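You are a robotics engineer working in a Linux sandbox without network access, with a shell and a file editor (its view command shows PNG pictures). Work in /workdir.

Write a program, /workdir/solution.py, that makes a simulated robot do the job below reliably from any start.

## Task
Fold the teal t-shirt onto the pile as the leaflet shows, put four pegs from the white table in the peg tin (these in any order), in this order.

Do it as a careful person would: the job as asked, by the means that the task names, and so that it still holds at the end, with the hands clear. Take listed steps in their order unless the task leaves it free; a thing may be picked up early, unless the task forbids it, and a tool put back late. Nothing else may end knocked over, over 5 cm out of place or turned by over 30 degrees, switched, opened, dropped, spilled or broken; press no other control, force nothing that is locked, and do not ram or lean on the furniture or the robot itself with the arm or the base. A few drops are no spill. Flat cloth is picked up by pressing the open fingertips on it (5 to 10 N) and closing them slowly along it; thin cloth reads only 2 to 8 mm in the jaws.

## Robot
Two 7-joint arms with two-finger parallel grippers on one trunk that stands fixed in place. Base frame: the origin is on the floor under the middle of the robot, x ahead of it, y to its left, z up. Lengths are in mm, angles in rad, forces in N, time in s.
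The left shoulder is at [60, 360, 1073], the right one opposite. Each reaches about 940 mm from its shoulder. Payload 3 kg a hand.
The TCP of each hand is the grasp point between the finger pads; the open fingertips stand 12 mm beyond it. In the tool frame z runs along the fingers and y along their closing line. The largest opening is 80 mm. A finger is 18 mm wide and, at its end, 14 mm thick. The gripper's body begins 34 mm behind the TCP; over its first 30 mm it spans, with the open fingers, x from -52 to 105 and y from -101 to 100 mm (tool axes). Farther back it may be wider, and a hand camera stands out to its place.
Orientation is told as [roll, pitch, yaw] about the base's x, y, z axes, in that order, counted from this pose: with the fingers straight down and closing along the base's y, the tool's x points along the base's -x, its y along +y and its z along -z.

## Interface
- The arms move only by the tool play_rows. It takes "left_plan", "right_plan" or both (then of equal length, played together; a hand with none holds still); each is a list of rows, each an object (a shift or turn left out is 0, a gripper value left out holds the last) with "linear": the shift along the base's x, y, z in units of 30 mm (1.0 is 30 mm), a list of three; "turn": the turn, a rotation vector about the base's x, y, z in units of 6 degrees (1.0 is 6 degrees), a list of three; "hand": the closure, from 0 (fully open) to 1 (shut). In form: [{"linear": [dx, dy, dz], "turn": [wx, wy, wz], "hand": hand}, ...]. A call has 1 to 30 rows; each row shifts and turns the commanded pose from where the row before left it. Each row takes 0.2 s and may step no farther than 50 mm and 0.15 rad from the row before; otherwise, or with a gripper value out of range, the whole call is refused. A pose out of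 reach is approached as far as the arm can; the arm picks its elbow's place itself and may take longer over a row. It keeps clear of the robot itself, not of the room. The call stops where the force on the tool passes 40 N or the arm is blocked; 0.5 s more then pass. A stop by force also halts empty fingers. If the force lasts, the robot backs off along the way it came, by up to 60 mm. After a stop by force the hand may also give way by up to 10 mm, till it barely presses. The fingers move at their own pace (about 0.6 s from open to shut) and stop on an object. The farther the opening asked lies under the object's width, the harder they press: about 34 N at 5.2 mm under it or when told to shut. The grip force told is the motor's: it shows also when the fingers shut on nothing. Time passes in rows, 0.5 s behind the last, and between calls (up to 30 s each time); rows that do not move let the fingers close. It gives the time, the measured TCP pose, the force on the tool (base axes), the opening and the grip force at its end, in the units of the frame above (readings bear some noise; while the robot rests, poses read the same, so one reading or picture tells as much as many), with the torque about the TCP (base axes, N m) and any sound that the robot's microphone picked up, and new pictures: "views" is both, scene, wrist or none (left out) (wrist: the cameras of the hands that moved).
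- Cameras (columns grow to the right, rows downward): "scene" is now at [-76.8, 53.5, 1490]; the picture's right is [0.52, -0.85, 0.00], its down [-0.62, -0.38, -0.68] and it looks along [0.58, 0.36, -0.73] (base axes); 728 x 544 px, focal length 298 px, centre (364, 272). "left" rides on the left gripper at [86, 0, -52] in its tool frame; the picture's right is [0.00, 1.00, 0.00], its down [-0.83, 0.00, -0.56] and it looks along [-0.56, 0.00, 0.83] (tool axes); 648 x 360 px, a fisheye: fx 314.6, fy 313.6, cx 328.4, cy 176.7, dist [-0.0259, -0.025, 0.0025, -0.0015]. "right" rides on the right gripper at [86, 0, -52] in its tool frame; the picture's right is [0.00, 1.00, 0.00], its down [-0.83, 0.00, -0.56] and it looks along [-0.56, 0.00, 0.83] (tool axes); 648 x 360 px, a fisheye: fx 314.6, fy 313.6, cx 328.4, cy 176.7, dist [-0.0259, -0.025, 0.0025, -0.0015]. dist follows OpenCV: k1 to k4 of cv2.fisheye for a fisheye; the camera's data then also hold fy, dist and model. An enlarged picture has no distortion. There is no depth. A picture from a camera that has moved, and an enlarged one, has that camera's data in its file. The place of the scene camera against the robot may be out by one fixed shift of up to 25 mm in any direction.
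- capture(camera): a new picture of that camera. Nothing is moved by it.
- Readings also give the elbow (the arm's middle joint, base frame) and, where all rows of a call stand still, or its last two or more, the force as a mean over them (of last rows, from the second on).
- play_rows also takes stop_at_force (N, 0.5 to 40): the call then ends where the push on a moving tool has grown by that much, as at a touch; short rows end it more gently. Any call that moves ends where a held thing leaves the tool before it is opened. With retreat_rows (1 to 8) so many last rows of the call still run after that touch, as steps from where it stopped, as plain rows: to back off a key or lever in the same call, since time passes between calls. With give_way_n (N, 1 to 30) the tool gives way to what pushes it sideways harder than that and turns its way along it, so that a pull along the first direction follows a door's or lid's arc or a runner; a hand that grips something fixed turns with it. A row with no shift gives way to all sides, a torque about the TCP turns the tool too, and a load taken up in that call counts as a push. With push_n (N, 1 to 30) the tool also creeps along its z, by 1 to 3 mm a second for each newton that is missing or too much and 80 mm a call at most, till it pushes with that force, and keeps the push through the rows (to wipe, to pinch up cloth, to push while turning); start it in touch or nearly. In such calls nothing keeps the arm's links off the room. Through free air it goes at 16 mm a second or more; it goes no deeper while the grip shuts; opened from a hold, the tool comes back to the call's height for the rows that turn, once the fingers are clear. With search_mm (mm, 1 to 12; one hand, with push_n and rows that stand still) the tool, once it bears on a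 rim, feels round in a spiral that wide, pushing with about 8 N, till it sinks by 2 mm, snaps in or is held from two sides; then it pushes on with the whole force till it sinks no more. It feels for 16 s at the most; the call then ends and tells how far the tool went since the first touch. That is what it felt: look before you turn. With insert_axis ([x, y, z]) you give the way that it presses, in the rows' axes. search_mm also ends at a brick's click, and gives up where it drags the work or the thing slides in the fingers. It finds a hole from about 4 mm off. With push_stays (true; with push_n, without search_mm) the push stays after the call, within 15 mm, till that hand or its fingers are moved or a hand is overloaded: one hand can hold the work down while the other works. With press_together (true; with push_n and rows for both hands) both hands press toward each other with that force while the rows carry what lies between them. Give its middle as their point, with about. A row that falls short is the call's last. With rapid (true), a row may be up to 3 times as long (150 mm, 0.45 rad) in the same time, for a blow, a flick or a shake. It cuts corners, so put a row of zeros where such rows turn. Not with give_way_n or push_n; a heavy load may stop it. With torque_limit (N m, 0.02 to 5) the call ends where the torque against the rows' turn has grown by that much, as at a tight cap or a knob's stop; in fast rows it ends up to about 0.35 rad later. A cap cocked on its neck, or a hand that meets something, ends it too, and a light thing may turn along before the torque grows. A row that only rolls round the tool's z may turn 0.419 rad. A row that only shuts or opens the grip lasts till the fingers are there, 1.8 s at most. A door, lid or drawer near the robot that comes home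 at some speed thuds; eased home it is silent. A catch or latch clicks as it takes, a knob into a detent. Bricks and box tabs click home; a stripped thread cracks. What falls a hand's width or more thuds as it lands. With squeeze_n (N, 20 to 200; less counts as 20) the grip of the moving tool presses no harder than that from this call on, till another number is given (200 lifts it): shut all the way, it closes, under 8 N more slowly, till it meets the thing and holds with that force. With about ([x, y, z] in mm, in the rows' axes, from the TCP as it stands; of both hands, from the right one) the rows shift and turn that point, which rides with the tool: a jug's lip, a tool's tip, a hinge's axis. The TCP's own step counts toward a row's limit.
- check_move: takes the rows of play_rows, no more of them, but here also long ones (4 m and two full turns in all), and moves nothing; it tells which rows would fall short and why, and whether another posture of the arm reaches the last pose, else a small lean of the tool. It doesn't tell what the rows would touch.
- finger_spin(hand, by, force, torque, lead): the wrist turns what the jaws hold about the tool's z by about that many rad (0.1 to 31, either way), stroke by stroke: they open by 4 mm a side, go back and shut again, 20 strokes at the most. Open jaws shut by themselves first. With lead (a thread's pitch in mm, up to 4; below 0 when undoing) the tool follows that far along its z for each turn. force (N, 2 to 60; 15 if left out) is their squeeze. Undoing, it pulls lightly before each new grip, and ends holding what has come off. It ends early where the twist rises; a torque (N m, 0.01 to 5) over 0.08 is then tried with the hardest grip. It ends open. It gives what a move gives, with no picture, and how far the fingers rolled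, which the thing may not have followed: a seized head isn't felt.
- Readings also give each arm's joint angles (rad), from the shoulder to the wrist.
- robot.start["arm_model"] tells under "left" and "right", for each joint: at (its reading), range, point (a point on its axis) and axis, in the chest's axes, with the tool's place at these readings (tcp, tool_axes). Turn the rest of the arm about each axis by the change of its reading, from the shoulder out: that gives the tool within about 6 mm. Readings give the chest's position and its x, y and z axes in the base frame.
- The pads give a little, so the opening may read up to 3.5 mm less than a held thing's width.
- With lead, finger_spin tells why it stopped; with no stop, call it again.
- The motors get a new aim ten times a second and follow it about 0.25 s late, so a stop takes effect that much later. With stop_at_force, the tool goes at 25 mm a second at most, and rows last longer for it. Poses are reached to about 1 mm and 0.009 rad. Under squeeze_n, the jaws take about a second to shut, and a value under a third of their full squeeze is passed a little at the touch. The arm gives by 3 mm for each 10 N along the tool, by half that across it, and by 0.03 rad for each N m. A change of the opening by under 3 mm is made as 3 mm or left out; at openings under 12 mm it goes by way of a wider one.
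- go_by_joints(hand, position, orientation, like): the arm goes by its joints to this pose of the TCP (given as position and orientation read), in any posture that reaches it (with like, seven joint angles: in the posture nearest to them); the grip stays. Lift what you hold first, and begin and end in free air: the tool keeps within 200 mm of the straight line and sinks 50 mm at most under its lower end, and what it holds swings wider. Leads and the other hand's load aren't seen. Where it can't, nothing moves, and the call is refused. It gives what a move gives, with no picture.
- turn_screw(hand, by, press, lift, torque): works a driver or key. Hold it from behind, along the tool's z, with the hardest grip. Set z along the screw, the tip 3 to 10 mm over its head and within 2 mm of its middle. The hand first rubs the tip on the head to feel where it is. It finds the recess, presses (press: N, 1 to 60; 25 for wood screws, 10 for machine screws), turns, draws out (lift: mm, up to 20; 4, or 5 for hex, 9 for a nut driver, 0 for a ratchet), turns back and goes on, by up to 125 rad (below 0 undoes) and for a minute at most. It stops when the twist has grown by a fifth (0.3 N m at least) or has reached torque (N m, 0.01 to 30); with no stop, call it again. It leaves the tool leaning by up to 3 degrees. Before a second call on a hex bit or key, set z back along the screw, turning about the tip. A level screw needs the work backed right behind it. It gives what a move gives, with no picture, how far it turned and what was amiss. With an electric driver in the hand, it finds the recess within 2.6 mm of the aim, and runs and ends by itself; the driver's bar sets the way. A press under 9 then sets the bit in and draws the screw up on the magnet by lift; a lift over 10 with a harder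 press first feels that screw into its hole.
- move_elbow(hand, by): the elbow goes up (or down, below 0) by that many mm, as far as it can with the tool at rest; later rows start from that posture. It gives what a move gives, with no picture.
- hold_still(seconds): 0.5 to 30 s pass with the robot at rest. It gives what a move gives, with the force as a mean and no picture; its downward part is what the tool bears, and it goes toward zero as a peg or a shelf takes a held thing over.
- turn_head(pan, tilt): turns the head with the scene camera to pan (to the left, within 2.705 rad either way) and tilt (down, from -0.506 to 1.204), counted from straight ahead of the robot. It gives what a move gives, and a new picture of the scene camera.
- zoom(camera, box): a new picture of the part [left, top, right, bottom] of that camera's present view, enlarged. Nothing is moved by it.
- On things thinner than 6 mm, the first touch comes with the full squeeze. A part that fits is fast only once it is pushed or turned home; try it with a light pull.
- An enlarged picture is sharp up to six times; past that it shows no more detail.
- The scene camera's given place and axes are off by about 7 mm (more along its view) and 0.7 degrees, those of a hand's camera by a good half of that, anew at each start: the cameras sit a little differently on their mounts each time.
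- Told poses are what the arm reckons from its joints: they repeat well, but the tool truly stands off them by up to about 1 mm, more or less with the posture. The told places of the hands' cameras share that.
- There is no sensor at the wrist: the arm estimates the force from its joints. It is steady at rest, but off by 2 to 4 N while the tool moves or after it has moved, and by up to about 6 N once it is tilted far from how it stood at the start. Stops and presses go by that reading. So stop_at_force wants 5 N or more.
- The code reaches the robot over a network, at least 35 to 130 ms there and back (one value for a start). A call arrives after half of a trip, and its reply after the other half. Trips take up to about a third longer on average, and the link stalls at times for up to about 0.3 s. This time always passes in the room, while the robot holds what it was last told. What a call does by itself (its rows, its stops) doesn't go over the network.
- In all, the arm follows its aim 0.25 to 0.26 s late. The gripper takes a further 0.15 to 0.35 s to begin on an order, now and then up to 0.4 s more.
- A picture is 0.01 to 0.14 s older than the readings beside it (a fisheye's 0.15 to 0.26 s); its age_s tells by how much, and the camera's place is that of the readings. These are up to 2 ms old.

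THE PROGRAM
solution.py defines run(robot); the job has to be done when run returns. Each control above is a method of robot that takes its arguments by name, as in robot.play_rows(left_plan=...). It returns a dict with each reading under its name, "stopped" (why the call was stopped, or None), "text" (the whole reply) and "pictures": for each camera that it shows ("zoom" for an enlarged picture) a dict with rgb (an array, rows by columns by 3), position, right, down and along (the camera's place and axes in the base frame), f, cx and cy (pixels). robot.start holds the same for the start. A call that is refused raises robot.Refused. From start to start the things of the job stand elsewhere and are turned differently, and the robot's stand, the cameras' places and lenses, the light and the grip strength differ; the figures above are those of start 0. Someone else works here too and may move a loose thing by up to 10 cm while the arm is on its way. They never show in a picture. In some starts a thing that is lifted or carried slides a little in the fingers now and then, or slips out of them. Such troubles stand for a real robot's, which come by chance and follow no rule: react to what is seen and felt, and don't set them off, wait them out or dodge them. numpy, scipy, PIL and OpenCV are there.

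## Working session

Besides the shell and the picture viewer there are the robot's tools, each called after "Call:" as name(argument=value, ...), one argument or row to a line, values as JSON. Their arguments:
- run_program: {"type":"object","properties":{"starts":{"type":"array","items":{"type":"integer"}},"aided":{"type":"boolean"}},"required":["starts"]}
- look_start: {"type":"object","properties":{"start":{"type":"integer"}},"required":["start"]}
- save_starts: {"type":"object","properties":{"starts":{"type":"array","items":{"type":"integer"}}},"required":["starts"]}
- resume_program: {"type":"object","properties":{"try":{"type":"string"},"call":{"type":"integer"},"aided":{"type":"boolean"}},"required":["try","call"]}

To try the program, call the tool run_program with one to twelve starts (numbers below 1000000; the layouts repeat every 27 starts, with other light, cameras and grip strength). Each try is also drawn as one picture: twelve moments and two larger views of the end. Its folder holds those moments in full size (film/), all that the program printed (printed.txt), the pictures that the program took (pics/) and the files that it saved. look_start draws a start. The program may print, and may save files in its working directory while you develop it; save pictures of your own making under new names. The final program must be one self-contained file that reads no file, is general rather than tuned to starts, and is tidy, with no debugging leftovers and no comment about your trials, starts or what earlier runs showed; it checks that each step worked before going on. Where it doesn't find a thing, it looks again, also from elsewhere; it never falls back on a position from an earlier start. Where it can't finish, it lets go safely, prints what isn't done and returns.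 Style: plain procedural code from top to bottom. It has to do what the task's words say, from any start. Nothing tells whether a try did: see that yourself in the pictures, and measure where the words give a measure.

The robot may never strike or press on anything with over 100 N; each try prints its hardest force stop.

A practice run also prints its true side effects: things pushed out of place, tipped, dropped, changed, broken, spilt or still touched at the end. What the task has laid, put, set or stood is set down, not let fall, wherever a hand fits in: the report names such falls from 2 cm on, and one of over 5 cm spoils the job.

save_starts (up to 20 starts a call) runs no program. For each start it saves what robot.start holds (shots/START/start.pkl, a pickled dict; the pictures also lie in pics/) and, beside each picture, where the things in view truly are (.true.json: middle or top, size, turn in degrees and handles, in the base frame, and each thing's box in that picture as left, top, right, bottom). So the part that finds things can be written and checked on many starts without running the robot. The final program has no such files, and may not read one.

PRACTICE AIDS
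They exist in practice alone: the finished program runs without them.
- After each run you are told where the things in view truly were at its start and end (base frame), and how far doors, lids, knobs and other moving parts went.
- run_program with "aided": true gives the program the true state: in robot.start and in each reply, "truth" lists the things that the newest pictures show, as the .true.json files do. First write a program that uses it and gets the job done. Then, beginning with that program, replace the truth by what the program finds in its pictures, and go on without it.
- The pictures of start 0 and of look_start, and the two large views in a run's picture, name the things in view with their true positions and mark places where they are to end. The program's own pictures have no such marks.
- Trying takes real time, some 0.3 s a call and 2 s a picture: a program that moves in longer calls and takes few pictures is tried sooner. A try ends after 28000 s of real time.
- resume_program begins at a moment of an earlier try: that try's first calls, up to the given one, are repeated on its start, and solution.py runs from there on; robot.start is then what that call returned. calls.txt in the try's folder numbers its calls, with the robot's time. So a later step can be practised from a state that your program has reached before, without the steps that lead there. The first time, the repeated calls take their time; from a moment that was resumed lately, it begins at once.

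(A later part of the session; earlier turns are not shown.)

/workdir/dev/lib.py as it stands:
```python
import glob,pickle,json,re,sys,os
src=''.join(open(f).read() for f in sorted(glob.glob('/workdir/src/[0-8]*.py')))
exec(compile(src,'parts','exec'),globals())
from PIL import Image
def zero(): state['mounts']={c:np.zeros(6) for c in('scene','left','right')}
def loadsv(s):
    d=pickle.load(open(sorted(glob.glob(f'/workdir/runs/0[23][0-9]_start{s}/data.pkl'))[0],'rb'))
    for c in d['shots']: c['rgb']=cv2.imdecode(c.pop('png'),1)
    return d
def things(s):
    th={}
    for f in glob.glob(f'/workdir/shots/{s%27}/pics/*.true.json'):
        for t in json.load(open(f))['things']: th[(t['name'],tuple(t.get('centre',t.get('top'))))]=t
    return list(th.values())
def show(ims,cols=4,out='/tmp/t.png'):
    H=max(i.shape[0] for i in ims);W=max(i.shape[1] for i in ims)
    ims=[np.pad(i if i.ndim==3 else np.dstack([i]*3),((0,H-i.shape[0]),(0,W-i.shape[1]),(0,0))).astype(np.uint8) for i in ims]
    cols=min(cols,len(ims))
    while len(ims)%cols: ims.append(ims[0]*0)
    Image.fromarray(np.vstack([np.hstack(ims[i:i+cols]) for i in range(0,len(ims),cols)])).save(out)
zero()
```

```bash
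cd /workdir/src; cat 40_survey.py 50_pegs.py 60_pile.py
```

```text
# ---------------------------------------------------------------- finding the things on the table

def colours(picture, xy, z):
    """Masks of the job's colours at these places of a level plane."""
    view = top_view(picture, xy, z)
    balanced = cv2.GaussianBlur((view + 2.0) / state["white"][picture["camera"]], (0, 0), 0.7)
    hue, strength, light = cv2.split(cv2.cvtColor(balanced.astype(np.float32), cv2.COLOR_RGB2HSV))
    shown = ndimage.binary_erosion(view.any(-1), iterations=2, border_value=1)
    return {"shown": shown,
            "light": light,
            "white": shown & (strength < 0.1) & (light > 0.4),
            "teal": shown & (strength > 0.33) & (hue > 160) & (hue < 205),
            "yellow": shown & (strength > 0.4) & (hue >= 40.5) & (hue < 65),
            "brown": shown & (strength > 0.4) & (hue >= 20) & (hue < 40.5),
            "red": shown & (strength > 0.55) & (np.abs(wrap(hue)) < 16),
            "cream": shown & (strength > 0.1) & (strength < 0.4) & (hue > 15) & (hue < 70) & (light > 0.6)}


def fit_box(picture, points, z, size):
    """Middle, direction and misfit of the box of that size whose outline, seen at mid height z, these points fill."""
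    place = corrected(picture)[0]
    slant = (points.mean(0) - place[:2]) * size[2] / (place[2] - z)
    angles = np.arange(0, 360, 5.0)
    normals = heading(angles).T
    extent = (points @ normals.T).max(0) - np.abs(normals @ slant) / 2
    fits = []
    for angle in np.arange(-90, 90, 1.0):
        rest = extent - np.array(size[:2]) @ np.abs(heading(angles - angle)) / 2
        middle = rest @ normals / 36
        fits.append((np.sqrt(np.mean((rest - normals @ middle) ** 2)), angle, middle))
    misfit, angle, middle = min(fits, key=lambda fit: fit[0])
    return {"middle": middle, "angle": angle, "misfit": misfit}


def within(xy, box, size, margin=0.0):
    """Which of these places lie on a box's footprint."""
    along = heading(box["angle"])
    offset = np.asarray(xy) - box["middle"]
    return (np.abs(offset @ along) < size[0] / 2 + margin) & (np.abs(offset @ leftward(along)) < size[1] / 2 + margin)


def on_table(xy, margin=0.0):
    """Which of these places lie behind the table's near edge."""
    return (np.asarray(xy) - state["edge"]) @ state["inward"] > margin


def edge_at(y):
    return state["edge"][0] - (y - state["edge"][1]) * state["inward"][1] / state["inward"][0]


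def find_edge(xy, seen):
    """The table's near edge, from where the white top begins straight ahead of the robot."""
    top = blobs(opened(closed(seen["white"], 2), 12))[0]
    columns = np.flatnonzero((np.abs(xy[0, :, 1]) < 250) & top.any(0))
    nearest = np.where(top, xy[..., 0], np.inf).min(0)[columns]
    y, gap = xy[0, columns, 1], len(columns) // 2
    slope = np.median((nearest[gap:] - nearest[:-gap]) / (y[gap:] - y[:-gap]))
    state["edge"] = np.array([np.median(nearest - slope * y) + 15, 0.0])
    state["inward"] = unit([1, -slope])
    line = state["edge"] + np.arange(-900, 900, 5.0)[:, None] * leftward(state["inward"])
    rim = on_map(top, line + 10 * state["inward"]) & ~on_map(top, line - 40 * state["inward"])
    ends = line[blobs(ndimage.binary_closing(rim, iterations=8))[0]] @ leftward(state["inward"])
    state["ends"] = ends.min(), ends.max()


def find_leaflet(xy, seen):
    """The part of the map that the leaflet covers, told by its print."""
    coloured = ndimage.binary_dilation(seen["teal"] | seen["yellow"] | seen["brown"] | seen["red"], iterations=8)
    strokes = seen["light"] < 0.85 * cv2.morphologyEx(seen["light"], cv2.MORPH_CLOSE, disc(3))
    paper = ndimage.uniform_filter(seen["white"] * 1.0, 15) > 0.3
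    parts = blobs(closed(strokes & paper & ~coloured & seen["shown"] & on_table(xy, 200), 14), 1500)
    if not parts:
        raise GiveUp("the leaflet is not in view")
    front = xy[parts[0]]
    eye = state["overview"]["position"][:2]
    corners = (xy[0, 0] - np.r_[front, eye + 3 * (front - eye)])[:, ::-1] / MAP_STEP
    mask = cv2.fillConvexPoly(np.zeros(xy.shape[:2], np.uint8), cv2.convexHull(corners.astype(np.int32)), 1)
    state["leaflet"] = cv2.dilate(mask, disc(25 / MAP_STEP)) > 0


def on_map(mask, xy):
    """A mask of the table's map, read at other places."""
    index = np.round((MAP[0, 0] - np.asarray(xy)) / MAP_STEP).astype(int)
    return mask[np.clip(index[..., 0], 0, mask.shape[0] - 1), np.clip(index[..., 1], 0, mask.shape[1] - 1)]


def gap_to(mask):
    """How far each place of the table's map is from a mask."""
    return cv2.distanceTransform((~mask).astype(np.uint8), cv2.DIST_L2, 5).clip(0, 1000) * MAP_STEP


def usable(xy):
    """Which of these places lie on the table and in front of the leaflet."""
    along = np.asarray(xy) @ leftward(state["inward"])
    return on_table(xy) & (along > state["ends"][0] - 60) & (along < state["ends"][1] + 60) & ~on_map(state["leaflet"], xy)


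def find_pile(picture, near):
    xy = grid(near, 260, 1.5)
    seen = colours(picture, xy, PILE_TOP - 13)
    parts = blobs(opened(seen["yellow"] & usable(xy), 4), 8000)
    pile = fit_box(picture, xy[parts[0]], PILE_TOP - 13, PILE) if parts else None
    if pile is None or pile["misfit"] > 15:
        return None
    flower = ndimage.binary_fill_holes(parts[0]) & ~parts[0]
    if flower.any() and (xy[flower].mean(0) - pile["middle"]) @ heading(pile["angle"]) > 0:
        pile["angle"] = wrap(pile["angle"] + 180)
    return pile


def find_tin(picture, near):
    xy = grid(near, 220, 1.5)
    seen = colours(picture, xy, TABLE + TIN[2] / 2)
    red = seen["red"] & usable(xy) & ~ndimage.binary_dilation(opened(seen["yellow"], 5), iterations=30)
    parts = blobs(closed(red, 4), 3500)
    tin = fit_box(picture, xy[parts[0]], TABLE + TIN[2] / 2, TIN) if parts else None
    return tin if tin and tin["misfit"] < 12 else None


def find_pegs(picture, xy, step):
    """The pegs that lie on the table in a picture; one that the shirt touches or hides is not free."""
    seen = colours(picture, xy, TABLE + PEG[2] / 2)
    others = opened(seen["yellow"], 6 / step) | opened(seen["red"], 4 / step)
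    others = ndimage.binary_fill_holes(closed(others, 25 / step) | seen["teal"])
    brown = seen["brown"] & usable(xy) & (cv2.dilate((others & ~seen["teal"]).astype(np.uint8), disc(5 / step)) == 0)
    gap = ndimage.distance_transform_edt(~opened(seen["teal"], 3 / step)) * step
    pegs = []
    for part in blobs(closed(opened(brown, 1.6 / step), 4 / step), 250 / step ** 2):
        peg = fit_box(picture, xy[part], TABLE + PEG[2] / 2, PEG)
        jaws = within(xy, peg, (24, 56))
        peg["free"] = peg["misfit"] < 8.5 and not np.any(gap[jaws | part] < 2)
        pegs.append(peg)
    return pegs


def survey(hands=HANDS):
    """Look over the whole table with the scene camera: its map, the pegs on it, and the room between things."""
    park(*hands)
    tiles = [scene_photo([680, y], 340) for y in (480, -480, 0)]
    seen = colours(state["overview"], MAP, TABLE)
    for tile in tiles:
        part = colours(tile, MAP, TABLE)
        seen = {name: np.where(part["shown"], part[name], seen[name]) for name in seen}
    if "edge" not in state:
        find_edge(MAP, seen)
        find_leaflet(MAP, seen)
    pegs = []
    for tile, low, high in zip(tiles, (240, -1000, -240), (1000, -240, 240)):
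        pegs += [peg for peg in find_pegs(tile, MAP, MAP_STEP) if low - 5 < peg["middle"][1] < high + 5
                 and all(distance(peg["middle"], other["middle"]) > 15 for other in pegs)]
    things = opened(seen["teal"] | seen["yellow"] | seen["brown"] | seen["red"], 1) & usable(MAP)
    along = MAP @ leftward(state["inward"])
    clear = usable(MAP) & ~on_table(MAP, 600) & (along > state["ends"][0]) & (along < state["ends"][1])
    state["room"] = gap_to(~clear | ndimage.binary_fill_holes(things))
    state["heights"] = np.select([gap_to(opened(seen["teal"], 3) & usable(MAP)) < 100,
                                  gap_to(opened(seen["red"] | seen["yellow"], 3) & usable(MAP)) < 60],
                                 [TABLE + 120, TABLE + 72], PEG_CARRY)
    return seen, pegs


def locate(name, colour, finder, seen):
    """Find the pile or the tin: roughly in the table's map and then in an enlarged picture, or else from above."""
    for part in blobs(opened(seen[colour], 4) & usable(MAP), 800)[:3]:
        near = MAP[part].mean(0)
        found = finder(scene_photo(near, 210), near)
        if found:
            return found
    for picture in views_from_above():
        for part in blobs(opened(colours(picture, MAP, TABLE)[colour], 4) & usable(MAP), 800)[:3]:
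            found = finder(picture, MAP[part].mean(0))
            if found:
                return found
    raise GiveUp("the %s is not in view" % name)

# ---------------------------------------------------------------- pegs

def holds_peg(hand):
    return 5 < reading(hand, "opening") < 26


def pick_peg(hand, peg, lean=0.0):
    """Take a peg across its middle, with the fingers leaning along it by that angle."""
    for _ in range(3):
        yaw = easy_yaw(hand, peg["middle"], peg["angle"])
        move({hand: [raised(hand, 880), at(peg["middle"], 880, yaw, opening=80)]})
        close = find_pegs(photo(hand), grid(peg["middle"], 150, 1.0), 1.0)
        close = [other for other in close if other["free"]]
        if not close:
            return False
        expected, peg = peg, min(close, key=lambda other: distance(other["middle"], peg["middle"]))
        if distance(peg["middle"], expected["middle"]) < 15:
            break
    yaw = easy_yaw(hand, peg["middle"], peg["angle"])
    leaning = lean * heading(yaw)
    move({hand: [at(peg["middle"], TABLE + 50, yaw, leaning, 40)]})
    if move({hand: [at(peg["middle"], TABLE + 16, yaw, leaning)]}, stop_at_force=15):
        set_jaws([hand], 0, squeeze_n=40)
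    move({hand: [raised(hand, PEG_CARRY)]}, step=25)
    if not holds_peg(hand):
        set_jaws([hand], 60)
    return holds_peg(hand)


def carry_peg(hand, pose):
    """Carry the peg to above its place, as low as the things on the way allow."""
    start = pose_now(hand)
    way = start[:2] + np.linspace(0, 1, 40)[:, None] * (pose[:2] - start[:2])
    height = on_map(state["heights"], way).max()
    move({hand: [raised(hand, height), np.r_[pose[:2], max(height, pose[2]), pose[3:]], pose]}, step=35)
    return holds_peg(hand)


def set_peg_down(hand, floor, highest):
    """Lower the peg till it rests, and let go unless it rests too high."""
    pose = pose_now(hand)
    move({hand: [np.r_[pose[:2], floor + 16, pose[3:]]]}, stop_at_force=7)
    rests = reading(hand, "position")[2] < highest
    if rests:
        set_jaws([hand], 30)
    move({hand: [raised(hand, 830)]}, step=20)
    return rests


def shift_peg(hand, peg, spot):
    """Lay a peg on another spot of the table."""
    if pick_peg(hand, peg) and carry_peg(hand, at(spot, PEG_CARRY, easy_yaw(hand, spot, bearing(spot - SHOULDER[hand])))):
        set_peg_down(hand, TABLE, np.inf)


def peg_into_tin(peg, count):
    """Lay a peg in the tin; the pegs go side by side in two layers."""
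    def place():
        outward = unit(state["tin"]["middle"] - SHOULDER["left"])
        spot = state["tin"]["middle"] - 6 * outward + (13 if count % 2 else -13) * leftward(outward)
        pose = with_reach("left", at(spot, TABLE + 30, bearing(outward)))
        pose[2] = TABLE + 70
        return pose

    if not pick_peg("left", peg, min(22, np.linalg.norm(place()[4:6]))):
        return False
    for attempt in range(3):
        if not carry_peg("left", place()):
            return False
        if set_peg_down("left", TABLE + 4, TABLE + 52 + 20 * attempt):
            return True
        state["tin"] = locate("tin", "red", find_tin, survey()[0])
    return False


def in_easy_reach(hand, xy):
    gap = np.linalg.norm(np.asarray(xy) - SHOULDER[hand], axis=-1)
    return (gap > 330) & (gap < 785)


def free_spot(allowed, near):
    """The allowed spot with room for a peg and the fingers that is nearest to a place."""
    for room in (75, 60, 48):
        spots = MAP[allowed & (state["room"] > room)]
        if len(spots):
            return spots[np.argmin(np.linalg.norm(spots - near, axis=1))]
    return None


def hand_over_spot(peg):
    return free_spot(in_easy_reach("left", MAP) & in_easy_reach("right", MAP), peg["middle"])


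def clear_pegs(area, hands=HANDS):
    """Move the pegs that can be taken out of an area of the map, to the tin's side where they can get there."""
    for _ in range(12):
        pegs = [peg for peg in survey(hands)[1] if peg["free"] and on_map(area, peg["middle"])
                and any(reaches(hand, peg["middle"], 10) for hand in hands)]
        if not pegs:
            return
        peg = max(pegs, key=lambda other: other["middle"][1])
        hand = next(hand for hand in hands if reaches(hand, peg["middle"], 10))
        spot = hand_over_spot(peg) if hand == "right" and len(hands) == 2 else None
        if spot is None:
            spot = free_spot(in_easy_reach(hand, MAP) & ~area, [500, 450 * SIDE[hand]])
        if spot is None:
            return
        shift_peg(hand, peg, spot)


def loose_pegs(expected):
    """The pegs on the table; if some are expected and the scene camera shows none, they are sought from above."""
    seen, pegs = survey()
    state["tin"] = locate("tin", "red", find_tin, seen)

    def whole(found):
        return [peg for peg in found if peg["misfit"] < 12 and not within(peg["middle"], state["tin"], TIN)]

    if expected and not whole(pegs):
        pegs = [peg for picture in views_from_above() for peg in find_pegs(picture, MAP, MAP_STEP) if peg["free"]]
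    return whole(pegs)


def pegs_into_tin():
    """Put the pegs in the tin; those on the far side of the table are first laid within the left hand's reach."""
    count = 0
    for _ in range(20):
        pegs = loose_pegs(count < 4)
        if not pegs:
            break
        peg = max(pegs, key=lambda other: other["middle"][1])
        if reaches("left", peg["middle"], 15):
            count += peg_into_tin(peg, count)
        elif reaches("right", peg["middle"], 25) and hand_over_spot(peg) is not None:
            shift_peg("right", peg, hand_over_spot(peg))
        else:
            break
    if count < 4 or pegs:
        raise GiveUp("%d were laid in it and %d are seen on the table" % (count, len(pegs)))

# ---------------------------------------------------------------- sliding the pile

def pusher(middle, direction, back, yaw):
    """The right hand's pose against a side of the pile, as low as its body lets it go over the pile's edge."""
    lean = 20 * state["loaded"] * heading(direction)
    pose = with_reach("right", at(middle - back * heading(direction), TABLE + 17, yaw, lean, 80))
    cos, sin = heading(max(0.0, -pose[4:6] @ heading(direction)))
    pose[2] = max(pose[2], PILE_TOP + 3 - 34 * cos + 52 * sin)
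    return pose


def push_pile(side, goal, goal_angle):
    """Push a side of the pile with both open fingers; side is the push's direction, counted from the collar's."""
    middle, direction = state["pile"]["middle"], state["pile"]["angle"] + side
    slant = np.clip(wrap(bearing(goal - middle) - direction), -14, 14)
    shift = (goal - middle) @ heading(direction) / heading(slant)[0] * heading(direction + slant)
    turn = np.clip(wrap(goal_angle - state["pile"]["angle"]), *np.linalg.norm(shift) / np.array([-9, 9]))
    back, gap = PILE_REACH[side % 180 // 90] + 7 + 5 * state["loaded"], 20 + 10 * state["loaded"]
    leans = state["loaded"] or not reaches("right", middle - (back + gap) * heading(direction))
    yaw = easy_yaw("right", middle, direction, 360 if leans else 180, turn)
    start = pusher(middle, direction, back + gap, yaw)
    move({"right": [raised("right", 900), at(start, 900, yaw, opening=80), np.r_[start[:2], TABLE + 80, start[3:]]]})
    if move({"right": [start]}, stop_at_force=12):
        move({"right": [pusher(middle + share * shift, direction + share * turn, back, yaw + share * turn)
                        for share in np.linspace(0, 1, 6)]}, step=10)
    last = pose_now("right")
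    last[:2] -= gap * heading(direction + turn)
    move({"right": [last, np.r_[last[:2], TABLE + 90, last[3:]], at(last, 900)]}, step=30)
    park("right")


def find_full_pile():
    """Find the pile with the teal shirt on it, near where it was."""
    pile = state["pile"]
    picture, xy = scene_photo(pile["middle"], 360, PILE_TOP), grid(pile["middle"], 420, 2.0)
    seen = colours(picture, xy, TABLE + FULL_PILE[2] / 2)
    parts = blobs(closed(opened((seen["teal"] | seen["yellow"] | seen["red"]) & ~on_map(state["leaflet"], xy), 1), 2), 5000)
    if not parts:
        raise GiveUp("the pile is not in view")
    found = fit_box(picture, xy[max(parts, key=lambda part: np.sum(part & seen["teal"]))], TABLE + FULL_PILE[2] / 2, FULL_PILE)
    return dict(found, angle=pile["angle"] + wrap(found["angle"] - pile["angle"], 90))


def look_at_pile():
    near = state["pile"]["middle"]
    found = find_full_pile() if state["loaded"] else find_pile(scene_photo(near, 330), near)
    state["pile"] = found or locate("pile", "yellow", find_pile, survey()[0])


def slide_pile(goal, goal_angle, tolerance):
    """Bring the pile to a place by pushes on its sides, looking after each. Gives how far from it it ends."""
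    look_at_pile()
    for _ in range(7):
        pile = state["pile"]
        if distance(pile["middle"], goal) < tolerance:
            break
        lengths = {side: (goal - pile["middle"]) @ heading(pile["angle"] + side) for side in (180, 270, 90, 0)}
        side = next(side for side in lengths if lengths[side] > max(0.6 * tolerance, 0.27 * max(lengths.values())))
        push_pile(side, goal, goal_angle)
        look_at_pile()
        log('PILE', side, state['pile']['middle'], state['pile']['angle'], [(t['centre'], t['yaw']) for n in ('yellow', 'red') for t in truth('folded %s t-shirt' % n)])
    return distance(state["pile"]["middle"], goal)


def dock_for(packet):
    """The nearest place and angle for the pile at which both hands reach over it, beside the folded shirt,
    and how far to the left the shirt has to go for that."""
    pile = state["pile"]
    places = sorted(grid([620, -300], 220, 10).reshape(-1, 2), key=lambda xy: distance(xy, pile["middle"]))
    for aside in range(0, 200, 40):
        for place in places:
            angle = np.clip(5, pile["angle"], pile["angle"] + distance(place, pile["middle"]) / 13)
            axes = np.array([heading(angle), heading(angle + 90)])
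            corners = place + np.array([(1, 1), (1, -1), (-1, 1), (-1, -1)]) * PILE_REACH @ axes
            if (distance(place + [125, 64] @ axes, SHOULDER["left"]) < 890
                    and corners[:, 1].max() < packet[1] + aside - 175 and usable(corners).all()):
                return place, angle, aside
    raise GiveUp("there is no place for the pile within reach of both hands")


def pile_area():
    """The part of the map over which the pile and the hand that pushes it may pass."""
    ends = np.array([state["home"]["middle"], dock_for(state["hem"])[0]])
    return np.all((MAP > ends.min(0) - 190) & (MAP < ends.max(0) + 190), -1)
```

```bash
cd /workdir/src; cat 70_shirt.py 75_spread.py 99_dev.py
```

```text
# ---------------------------------------------------------------- seeing the shirt

def shirt_mask(picture, z=TABLE + 3):
    """The part of the table's map that the shirt covers; what hangs over the edge is counted as if it lay flat."""
    over = np.maximum(0, (state["edge"] - MAP) @ state["inward"] - 10) * (picture["camera"] == "scene")
    seen = colours(picture, MAP + 0.6 * over[..., None] * state["inward"], z - 0.85 * over)
    teal = opened(seen["teal"] & ~state["leaflet"] & ~on_table(MAP, 620), 1)
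    flower = gap_to(closed(opened(seen["cream"], 2) & on_table(MAP) & (gap_to(teal) < 40), 14)) < 6
    parts = blobs(closed(teal | flower, 1), 300)
    parts = [part for part in parts if np.count_nonzero(part & teal) > 0.5 * np.count_nonzero(part)]
    state["peg_gap"] = gap_to(opened(seen["brown"], 1) & usable(MAP) & (gap_to(flower) > 10))
    state["flower"] = flower
    return ndimage.binary_fill_holes(parts[0]) if parts else np.zeros_like(teal)


def look_at_shirt(hands=HANDS):
    """The shirt's mask from the scene camera, with these hands out of the way; else it is sought from above."""
    park(*hands)
    rough = MAP[shirt_mask(photo("scene"))]
    if not len(rough) and hands == HANDS:
        rough = np.concatenate([MAP[shirt_mask(picture)] for picture in views_from_above()])
    if len(rough):
        mask = shirt_mask(scene_photo((rough.min(0) + rough.max(0)) / 2, np.ptp(rough, axis=0).max() / 2 + 50))
        if mask.any():
            return mask
    raise GiveUp("the shirt is not in view")


def laid(shape, points):
    """Where points of the shirt's pattern lie for a shape: [x, y, collar's way, way of a fold, fold's distance]."""
    points = np.asarray(points, float) - [225, 0]
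    points = points - 2 * np.maximum(0, points @ heading(shape[3]) - shape[4])[..., None] * heading(shape[3])
    return shape[:2] + points @ [heading(shape[2]), heading(shape[2] + 90)]


def drawn(shape, xy):
    """Which places of a square map the shirt covers in that shape."""
    corners = ((xy[0, 0] - laid(shape, SHIRT))[:, ::-1] / (xy[0, 0, 0] - xy[1, 0, 0]) * 16).astype(np.int32)
    folded = (SHIRT - [225, 0]) @ heading(shape[3]) > shape[4]
    canvas = np.zeros(xy.shape[:2], np.uint8)
    for part in (folded, ~folded):
        if part.any():
            cv2.fillPoly(canvas, [corners[part]], 1, shift=4)
    return canvas > 0


def fit_shirt(mask, folds):
    """The shape, flat or folded once, that is most like the mask, and the share by which they differ."""
    middle = MAP[mask].mean(0)
    xy = grid(middle, 360, 4)
    seen = on_map(mask, xy)

    def misfit(shape):
        return np.count_nonzero(drawn(shape, xy) ^ seen) / np.count_nonzero(seen)

    shapes = []
    for fold in folds:
        offset = xy[drawn(np.r_[middle, 0, fold], xy)].mean(0) - middle
        shapes += [np.r_[middle - offset @ [heading(way), heading(way + 90)], way, fold] for way in range(0, 360, 12)]
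    steps = np.r_[np.zeros((1, 5)), np.diag([10, 10, 5, 8, 15])]
    fits = [minimize(misfit, shape, method="Nelder-Mead", options={"initial_simplex": shape + steps, "maxfev": 250})
            for shape in sorted(shapes, key=misfit)[:12]]
    best = min(fits, key=lambda fit: fit.fun)
    return best.x, best.fun


def fit_flat(mask):
    """The flat shape with its collar toward the robot that holds the mask, and the share of it that is bare."""
    middle = MAP[mask].mean(0)
    xy = grid(middle, 330, 2)
    seen, top = on_map(mask, xy), on_table(xy, -10)

    def misfit(place):
        pattern = drawn(np.r_[place, 0, 400], xy)
        return np.sum(top * ((pattern & ~seen) + 2 * (seen & ~pattern))) / np.count_nonzero(pattern)

    start = np.r_[middle, 180]
    fit = minimize(misfit, start, method="Nelder-Mead", options={"initial_simplex": start + np.eye(4, 3) * 8})
    return np.r_[fit.x, 0, 400], fit.fun


def straight_hem(mask):
    """The corners, each with its outward direction, of the nearest square end that is as wide as the hem."""
    outline = max(cv2.findContours(opened(mask, 3).astype(np.uint8), cv2.RETR_EXTERNAL, cv2.CHAIN_APPROX_NONE)[0], key=len)
    columns, rows = cv2.approxPolyDP(outline, 6 / MAP_STEP, True)[:, 0].T
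    inside = [(along, depth) for along in range(-125, 126, 25) for depth in (18, 50, 90)]
    outside = [(along, -26) for along in range(-150, 151, 25)] + [(along, depth) for along in (-185, 185) for depth in (0, 45, 90)]
    found = []
    for a in MAP[rows, columns]:
        for b in MAP[rows, columns]:
            axes = np.array([unit(b - a), leftward(unit(b - a))])
            if (275 < distance(a, b) < 335 and on_map(mask, (a + b) / 2 + inside @ axes).all()
                    and not on_map(mask, (a + b) / 2 + outside @ axes).any()):
                found.append((a[0] + b[0] - 4 * distance(a, b), [(a, unit([-1, -1] @ axes)), (b, unit([1, -1] @ axes))]))
    return min(found, key=lambda end: end[0])[1] if found else None


def in_pattern(shape, mask):
    """The mask's points counted from the flat shape's hem toward its collar, and from its middle line."""
    return (MAP[mask] - shape[:2]) @ np.array([heading(shape[2]), heading(shape[2] + 90)]).T + [225, 0]


def best_bite(mask, near, outward, yaw, window, inset):
    """The place near a corner, farthest in its outward direction, at which both fingertips come down on cloth."""
    xy = grid(near, window, 2.0).reshape(-1, 2)
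    fits = (np.linalg.norm(xy - near, axis=1) < window) & (on_map(state["peg_gap"], xy) > 32) & on_table(xy, 12)
    for offset in np.array([(0, 0), (1, 0), (-1, 0), (0, 1), (0, -1)]) * inset:
        fits &= on_map(mask, xy + offset @ [heading(yaw), heading(yaw + 90)])
    return xy[fits][np.argmax(xy[fits] @ outward)] if fits.any() else None


def flower_shows(x, y, z):
    """Whether the flower faces the robot on the shirt that hangs by its hem from this place."""
    patch = grid([z - 300, y], 70, 2.0)
    picture = scene_photo([x, y], 220, z - 280)
    seen = colours(picture, np.stack([np.full(patch.shape[:2], x), patch[..., 1]], -1), patch[..., 0])
    return np.mean(seen["cream"] | seen["brown"] | seen["red"]) > 0.06


def free_cuffs(mask):
    """The sleeves' ends, each with its outward direction, if the shirt's outline shows both."""
    shape, misfit = fit_shirt(mask, [(way, far) for way in range(0, 360, 15) for far in range(0, 200, 25)] + [(0, 400)])
    points, cuffs = MAP[mask], []
    for side in (1, -1):
        cuff, inner = laid(shape, [(325, 239 * side), (319, 220 * side)])
        beyond = (points[np.linalg.norm(points - cuff, axis=1) < 90] - cuff) @ unit(cuff - inner)
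        if misfit < 0.25 and len(beyond) and -45 < beyond.max() < 30:
            cuffs.append((cuff, unit(cuff - inner)))
    return cuffs if len(cuffs) == 2 else None

# ---------------------------------------------------------------- taking hold of cloth

def holds_cloth(hand):
    return state["opening"][hand] == 0 and 0.8 < reading(hand, "opening") < 20


def pinch(bites, opening=28):
    """Press the open fingertips on the cloth at these poses, shut them and lift a little."""
    def above(height, jaws=np.nan):
        return {hand: [np.r_[pose[:2], pose[2] + height, pose[3:6], jaws]] for hand, pose in bites.items()}

    bites = {hand: with_reach(hand, pose) for hand, pose in bites.items()}
    move({hand: above(50, opening)[hand] + above(12)[hand] for hand in bites})
    if move(above(0), step=6):
        set_jaws(bites, 0, squeeze_n=200)
    move(above(15), step=15)
    return all(holds_cloth(hand) for hand in bites)


def let_go(*hands, opening=32):
    """Open the hands where they are and lift them."""
    set_jaws(hands, opening)
    move({hand: [raised(hand, 880)] for hand in hands}, step=35)


def take_corner(hand, corner, outward, yaw, inset=9, window=90):
    """Find a corner of the shirt again with the hand's camera, and pinch it that far inside its edge."""
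    if not reaches(hand, corner):
        yaw = bearing(corner - SHOULDER[hand])
    yaw = easy_yaw(hand, corner, yaw, 360)
    for again in range(3):
        move({hand: [raised(hand, 880), at(corner, 880, yaw, opening=28)]})
        corner = best_bite(shirt_mask(photo(hand)), corner, outward, yaw, window, (11 + 4 * again, inset + 2 * again))
        if corner is None or not reaches(hand, corner, 22):
            return False
        if pinch({hand: at(corner, TABLE + TIP - min(again, 1), yaw)}, max(inset, 11) + 13 + 3 * again):
            return True
        let_go(hand)
    return False


def take_pair(corners, inset):
    """Pinch two corners, each given with its outward direction: the left one with the left hand."""
    corners = dict(zip(HANDS, sorted(corners, key=lambda corner: -corner[0][1])))
    for hand, other in (HANDS, HANDS[::-1]):
        corner, outward = corners[hand]
        if not reaches(hand, corner - 15 * outward, 15):
            if take_corner(other, corner, outward, bearing(-outward)):
                goal = state["hem"] + [-220, 120 * SIDE[hand]]
                move({other: [raised(other, 800), at(goal, 800), at(goal, 775)]}, step=30)
            return False
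    first, second = sorted(HANDS, key=lambda hand: corners[hand][0][0])
    return take_in_turn(first, corners[first], second, corners[second], inset)


def take_in_turn(first, near, second, far, inset):
    """Pinch the nearer corner, draw it aside if it is in the other arm's way, and pinch the farther one."""
    line = near[0] - far[0]
    if not take_corner(first, *near, bearing(-line), inset):
        return False
    aside = 90 * SIDE[first] + np.clip(wrap(bearing(line) - 90 * SIDE[first]), -55, 55)
    if abs(wrap(aside - bearing(line))) > 3:
        place = far[0] + (np.linalg.norm(line) - 30) * heading(aside)
        move({first: [at(place, TABLE + 45, easy_yaw(first, place, aside + 180, 360))]}, step=25)
    return take_corner(second, *far, aside, inset) and holds_cloth(first)


# ---------------------------------------------------------------- spreading the shirt

def choose_work_place():
    """Find where the spread shirt's hem can lie: clear of the other things, and within reach of both hands.
    Only on a far table is it put where the hands have to lean to reach it."""
    things = within(MAP, state["tin"], TIN) | within(MAP, state["pile"], PILE, 8)
    state["clear"] = gap_to(things | (gap_to(state["leaflet"]) < 28))
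    options = [(edge_at(y) + depth, y) for depth in range(200, 451, 5) for y in range(-200, 201, 10)]
    options = np.array([place for place in options if both_reach(np.add(place, [-22, 0]), 60)
                        or not on_table(place, 390) and edge_at(0) > 455 and both_reach(np.add(place, [-12, 0]), 10, 40)])
    if abs(bearing(state["inward"])) > 12 or not len(options):
        raise GiveUp("no part of the table is within reach of both hands")
    room = on_map(state["clear"], options[:, None] - SHIRT).min(1)
    score = 3 * np.minimum(room, 18) + 0.2 * np.minimum(room, 45) + 0.3 * options[:, 0] - 0.04 * np.abs(options[:, 1])
    state["hem"] = options[np.argmax(score)]


def work_area():
    return (np.abs(MAP[..., 1] - state["hem"][1]) < 330) & (MAP[..., 0] < state["hem"][0] + 100)


def pair(x, z, width, way=90.0, y=None):
    """The two hands' poses on a line through the work place, the left hand toward that direction."""
    middle = np.array([x, state["hem"][1] if y is None else y])
    return {hand: at(middle + SIDE[hand] * width / 2 * heading(way), z, way - 90 - 90 * SIDE[hand]) for hand in HANDS}


def move_pair(waypoints, step):
    """Take both hands through these pairs of poses. Tells whether they got there and still hold the shirt."""
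    arrived = move({hand: [poses[hand] for poses in waypoints] for hand in HANDS}, step)
    return arrived and all(holds_cloth(hand) for hand in HANDS)


def trail(hand):
    """Lift the shirt clear of the table by one hand, and lay it out in a line toward that hand's side."""
    side, y = SIDE[hand], state["hem"][1]
    lanes = edge_at(y) + np.arange(150, 40, -10)
    line = np.stack([np.zeros(12), np.linspace(y - 260, y + 260, 12)], -1)
    x = max(lanes, key=lambda lane: min(90, on_map(state["clear"], line + [lane, 0]).min()))
    start = pose_now(hand)
    move({hand: [raised(hand, 1000), at((start[:2] + [x, y]) / 2, 1300, -90 * side)]}, step=40)
    other = HANDS[hand == "left"]
    if holds_cloth(hand):
        move({hand: [at([x, y + 330 * side], 1300)]}, step=35)
        clear_pegs(work_area(), [other])
        move({hand: [at([x, y - 230 * side], 1300), at([x, y + 270 * side], 815)]}, step=35)
    return holds_cloth(hand)


def take_ends(mask):
    """Get two ends of a crumpled shirt: a tip of it, and then the tip that trails farthest behind that one."""
    points = MAP[mask]
    hand = "left" if reaches("left", points.mean(0)) else "right"
    other = HANDS[hand == "left"]
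    outward = heading((160 - 55 * (len(state["steps"]) - 1)) * SIDE[hand])
    tip = best_bite(mask, points.mean(0), outward, bearing(-outward), 300, (11, 16))
    if tip is None or not take_corner(hand, tip, outward, bearing(-outward), 16) or not trail(hand):
        return False
    points = MAP[look_at_shirt([other])]
    offsets = points - pose_now(hand)[:2]
    farthest = np.argmax(np.linalg.norm(offsets, axis=1))
    outward = unit(offsets[farthest])
    return take_corner(other, points[farthest], outward, bearing(-outward), 16) and holds_cloth(hand)


def hang(z, widest):
    """Lift the shirt by both hands and draw it taut between them. Gives their distance, or None if it is lost."""
    width = min(distance(pose_now("left"), pose_now("right")) - 10, widest)
    x = edge_at(state["hem"][1]) + 120
    if not move_pair([{hand: raised(hand, 800) for hand in HANDS}, pair(x + 40, 950, width), pair(x, z, width)], 35):
        return None
    slack = reading("right", "ft_force")[1] - reading("left", "ft_force")[1]
    while width < widest:
        width = min(width + 20, widest)
        if not move_pair([pair(x, z, width)], 10):
            return None
        if reading("right", "ft_force")[1] - reading("left", "ft_force")[1] > slack + 8:
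            return width - 15
    return width


def lay(length, width):
    """Draw the hanging shirt over the table's edge, so that it comes to lie flat, and let it go."""
    edge, (x, y) = edge_at(state["hem"][1]), state["hem"]
    last = width
    while last > 290 and on_map(state["clear"], [[x, y + last / 2], [x, y - last / 2]]).min() < 25:
        last -= 10
    top = TABLE + length
    held = move_pair([pair(edge - 35, top + 10, width), pair(edge - 40, top - 140, width), pair(edge + 15, top - 190, width),
                      pair(edge + 0.38 * (x - edge), (top + TABLE) / 2 - 35, width), pair(x - 140, 870, width),
                      pair(x - 25, 800, last), pair(x - 15, 780, last)], 25)
    if held:
        let_go(*HANDS)
    return held


def swap_hands(width):
    """Lay the hem down pointing away from the robot and take it again the other way round."""
    x, y = edge_at(state["hem"][1]) + 200, state["hem"][1]
    if not move_pair([pair(x, 1200, width, 140, y - 170), pair(x, 900, width, 160, y + 20), pair(x, 775, width, 180, y + 150)], 30):
        return False
    near, far = (pose_now(hand)[:2] + [0, 15] for hand in HANDS)
    let_go(*HANDS)
    park(*HANDS)
    return take_in_turn("right", (near, heading(135)), "left", (far, heading(45)), HEM_BITE)


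def spread_by_hem():
    """With both hem corners in the hands, lay the shirt face down with its collar toward the robot."""
    width = hang(1200, 315)
    if width and flower_shows(*(pose_now("left")[:3] + pose_now("right")[:3]) / 2):
        width = hang(1200, 315) if swap_hands(width) else None
    return bool(width) and lay(450, width)


def put_down():
    """Lower whatever the hands still hold onto the work place and let it go."""
    for hand in HANDS:
        if holds_cloth(hand) and "hem" in state:
            place = [edge_at(state["hem"][1]) + 180, state["hem"][1] + 150 * SIDE[hand]]
            move({hand: [at(place, max(pose_now(hand)[2], 820)), at(place, 820)]}, step=35)
        if state["opening"][hand] == 0:
            let_go(hand)
        park(hand)


def spread():
    """Take the next step toward an open shirt, but not one that has just failed twice.
    Tells whether the shirt has been laid out by its hem."""
    mask, steps = look_at_shirt(), state["steps"]
    hem = straight_hem(mask) if steps[-2:] != ["hem"] * 2 else None
    cuffs = free_cuffs(mask) if not hem and steps[-2:] != ["cuffs"] * 2 else None
    steps.append("hem" if hem else "cuffs" if cuffs else "ends")
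    note(mask, 0, steps[-1], pts=[c[0] + [i, j] for c in hem or cuffs or [] for i in (-3, 0, 3) for j in (-3, 0, 3)])
    if hem:
        if take_pair(hem, HEM_BITE) and spread_by_hem():
            return True
    elif take_pair(cuffs, 9) if cuffs else take_ends(mask):
        width = hang(1100, 520)
        if width:
            lay(335, width)
    put_down()
    return False

import time as _time, pickle as _pickle
_t0=_time.time()
def log(*a):
    with open('log.txt','a') as f: print(f"[{state['readings']['time']:.0f}s {_time.time()-_t0:.0f}r]",*[np.round(x,1).tolist() if isinstance(x,(np.ndarray,float)) else x for x in a],file=f)
_call=call
def call(control,**a):
    r=_call(control,**a); state['n']=state.get('n',0)+1
    bad=[k for k in r if 'out of reach' in k]
    if control in('play_rows',):
        hs=[h for h in HANDS if h+'_plan' in a]
        log('#%d'%state['n'],*[f"{h[0]} {np.round(pose_now(h)[:6]).astype(int).tolist()} F{r[h+'_ft_force']} o{r[h+'_opening']} g{r[h+'_grasp_force']}"+(" J%s"%np.round(r[h+'_joint angles'],1).tolist() if bad or abs(r[h+'_joint angles'][2])>0.6 else "") for h in hs],(r['stopped'] or '')[:110],*[k[:30]+str(r[k])[:150] for k in bad])
    return r
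def truth(name):
    return [t for t in state['readings'].get('truth',[]) if t['name']==name]
_sp=scene_photo
def scene_photo(*a):
    state['last']=_sp(*a); return state['last']
def note(mask,*a,pts=None,z=743.,centre=None,half=330):
    t=truth('teal t-shirt'); t={k:t[0].get(k) for k in('own_corners','corners','neck','top_z')} if t else None
    state['k']=state.get('k',0)+1; log('NOTE',state['k'],*a,t)
    _pickle.dump(dict(mask=np.packbits(mask),a=a,t=t,edge=state['edge'],hem=state.get('hem'),n=state['n']),open('note%02d.pkl'%state['k'],'wb'))
    k=half/300; xy=grid([state['edge'][0]+220,state['hem'][1]] if centre is None else centre,half,k); im=top_view(state['last'],xy,z).copy()
    if pts is None and len(a) and np.shape(a[0])==(5,): pts=laid(a[0],SHIRT)
    for q in ([] if pts is None else pts): cv2.circle(im,tuple(((xy[0,0]-q)/k)[::-1].astype(int).tolist()),1,(255,0,0),-1)
    cv2.putText(im,' '.join('%.2f'%x if isinstance(x,float) else str(x)[:22] for x in a[1:]),(2,30),0,0.9,(255,255,0),2)
    cv2.imwrite('note%02d.jpg'%state['k'],im[...,::-1])
def dump(name='state.pkl'):
    _pickle.dump({k:v for k,v in state.items() if k not in('robot','readings','last','photo','views')},open(name,'wb')); log('DUMP',name,state['n'])
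IDS={109400642: 0, 104040621: 1, 107899949: 2, 107840547: 3, 104160389: 4, 102760661: 5, 106380316: 6, 103700939: 7, 107760340: 8, 101130925: 9, 101260904: 10, 102540187: 11, 102110407: 12, 109020159: 13, 108270344: 14, 107120305: 15, 101279964: 16, 109130986: 17, 107430252: 18, 105580085: 19, 103810908: 20, 106140023: 21, 106550617: 22, 106950227: 23, 104980164: 24, 100860626: 25, 100530762: 26}
def ident(robot):
    return IDS.get(int(round(robot.start["right_position"][2]*10))*10000+int(round(robot.start["left_position"][2]*10))%10000,-1)
def hemline(shape,mask):
    p=in_pattern(shape,mask); return np.array([p[np.abs(p[:,1]-v)<8,0].min(initial=99) for v in(-135,-70,0,70,135)]).astype(int)
_ph=photo
def photo(*a):
    state['photo']=_ph(*a); return state['photo']
def note_pile(shirt):
    state['k']=state.get('k',0)+1; im=np.maximum(state['views'][1],state['views'][-1]).astype(np.uint8)
    scene_photo(state['pile']['middle'],170,790); t=truth('teal t-shirt'); y=truth('folded yellow t-shirt')
    ax=np.array([heading(state['pile']['angle']),heading(state['pile']['angle']+90)]).T
    rel=lambda P:[np.r_[(np.array(p[:2])-state['pile']['middle'])@ax,p[2]].round().astype(int).tolist() for p in P]
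    if t: log('TRUE',state['k'],'corners',rel(t[0]['corners']),'own',rel(t[0]['own_corners']),'neck',rel([t[0]['neck']]),t[0]['top_z'],'yellow',rel([q['centre'] for q in y]),[round(wrap(q['yaw']+90-state['pile']['angle'],180)) for q in y])
    _pickle.dump(dict(shirt=np.packbits(shirt),t=t,y=y,pile=state['pile']),open('pile%02d.pkl'%state['k'],'wb'))
    cv2.rectangle(im,(105,86),(295,314),(255,0,0),1); cv2.imwrite('note%02d.jpg'%state['k'],im[30:-30,30:-30,::-1])
    note(np.zeros(1,bool),centre=state['pile']['middle'],half=170,z=795.)
def after(step):
    log('AFTER',step.__name__,'hem',state.get('hem'),'edge',state['edge'],'home',state['home']['middle'],state['home']['angle'],'pile',state['pile']['middle'],state['pile']['angle'])
    if step is shirt_onto_pile and 'hem' in state:
        scene_photo(state['pile']['middle'],170,790); note(np.zeros(1,bool),centre=state['pile']['middle'],half=170,z=795.); dump()
```

```bash
cd /workdir/dev; ls; cat pile.py; cat notes.py; cat f.sh; python3 pile.py '03[89]*' 200 3
```

```text
cal_test.py
ed.py
f.sh
layouts.py
lib.py
mk.sh
mont.py
names.py
notes.py
pile.py
pm.py
src_033
src_035
src_037
sv.py
t_cal.py
t_cal2.py
t_cal3.py
t_col.py
t_hem.py
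t_hem2.py
t_pad.py
t_pile.py
t_sv.py
t_wp.py
view.py
xlib.py
z.sh
from lib import *
S=int(sys.argv[2]); ims=[]
for p in sys.argv[1].split(','):
  for d in sorted(glob.glob('/workdir/runs/'+p)):
    for f in sorted(glob.glob(d+'/pile*.pkl')):
        k=int(f[-6:-4]); notes=[]
        for j in range(k-1,0,-1):
            if os.path.exists(d+'/note%02d.pkl'%j):
                a=pickle.load(open(d+'/note%02d.pkl'%j,'rb'))['a']
                if len(a)==2 and np.shape(a[1])==(7,): notes=[j]; break
        for j in notes+[k-1,k,k+1]:
            im=cv2.imread(d+'/note%02d.jpg'%j)[...,::-1]
            if j<k: im=im[40:560,150:450] if j in notes else im[230:560,150:450]
            im=cv2.resize(im,(S*im.shape[1]//im.shape[0],S),interpolation=cv2.INTER_AREA).copy(); cv2.putText(im,d.split('start')[-1]+':%d'%j,(2,S-6),0,0.5,(255,255,0),1); notes=notes; ims.append(im)
show([np.hstack(ims[i:i+4]) for i in range(0,len(ims),4)],int(sys.argv[3]) if len(sys.argv)>3 else 2)
from lib import *
from view import load
import os
def pic_before(d,n,kind='zoom'):
    fs=[f for f in sorted(glob.glob(d+'/pics/*.png')) if int(os.path.basename(f).split('_')[0])<=n and f.endswith(kind+'.png')]
    return fs
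def calls_pics(d,kind):
    return sorted(glob.glob(d+'/pics/*_'+kind+'.png'),key=lambda f:int(os.path.basename(f).split('_')[0]))
def tile(nt,half,s):
    im=nt['view']; xy=nt['xy']; k=xy[2]
    for name,pts,col in nt.get('marks',[]):
        for q in np.reshape(pts,(-1,2)): cv2.circle(im,tuple(((xy[:2]-q)/k)[::-1].astype(int).tolist()),1 if len(pts)>10 else 3,col,-1)
    return cv2.resize(im,(s,s),interpolation=cv2.INTER_AREA)
if __name__=='__main__':
    rows=[]; S=int(sys.argv[2]) if len(sys.argv)>2 else 300
    sel=eval('slice(%s)'%sys.argv[3]) if len(sys.argv)>3 else slice(None)
    for p in sys.argv[1].split(','):
      for d in sorted(glob.glob('/workdir/runs/'+p)):
        row=[]
        for f in sorted(glob.glob(d+'/note*.jpg'))[sel]:
            im=cv2.resize(cv2.imread(f)[...,::-1],(S,S),interpolation=cv2.INTER_AREA).copy(); cv2.putText(im,d.split('start')[-1]+':'+f[-6:-4],(2,S-6),0,0.5,(255,255,0),1); row.append(im)
        rows.append(row)
    n=int(sys.argv[4]) if len(sys.argv)>4 else 0
    if n: show([i for r in rows for i in r],n)
    else:
        n=max(map(len,rows)); show([i for r in rows for i in r+[np.zeros((S,S,3))]*(n-len(r))],n)
def pic(d,n):
    calls=[l.split() for l in open(d+'/calls.txt')]
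    fs=sorted(glob.glob(d+'/pics/*.png'),key=lambda f:int(os.path.basename(f).split('_')[0]))[3:]
    f=fs[[int(c[0]) for c in calls if len(c)>3 and c[3] in('zoom','capture','turn_head')].index(n)]; k=f[:-4].split('_')[-1]
    return dict(load(f),camera='scene' if k=='zoom' else k,file=f)
def restore(d,name='state.pkl'): state.update(pickle.load(open(d+'/'+name,'rb')))
f(){ sed -e 's/F\[\([^,]*\), \([^,]*\), \([^]]*\)\]/F\1,\2,\3/g; s/ g[0-9.]*//g; s/, /,/g; s/^\[\([0-9]*\)s [0-9]*r\]/\1/' /workdir/runs/$1/log.txt | cut -c1-${2:-170}; }
g(){ f $1 400 | sed -e "s/{'own.*//; s/ J\[[^]]*\]//g; s/the force on the tool passed its limit/FORCE/; s/stopped in row/row/; s/(the readings.*//; s/ F[-0-9.]*,[-0-9.]*,/ F/g; s/^[0-9]* #/#/" | awk "/NOTE $2 /,/NOTE $3 /" | grep -v '\[3[89][0-9],-\?[56][09][0-9],1[01]' | cut -c1-${4:-130}; }
```

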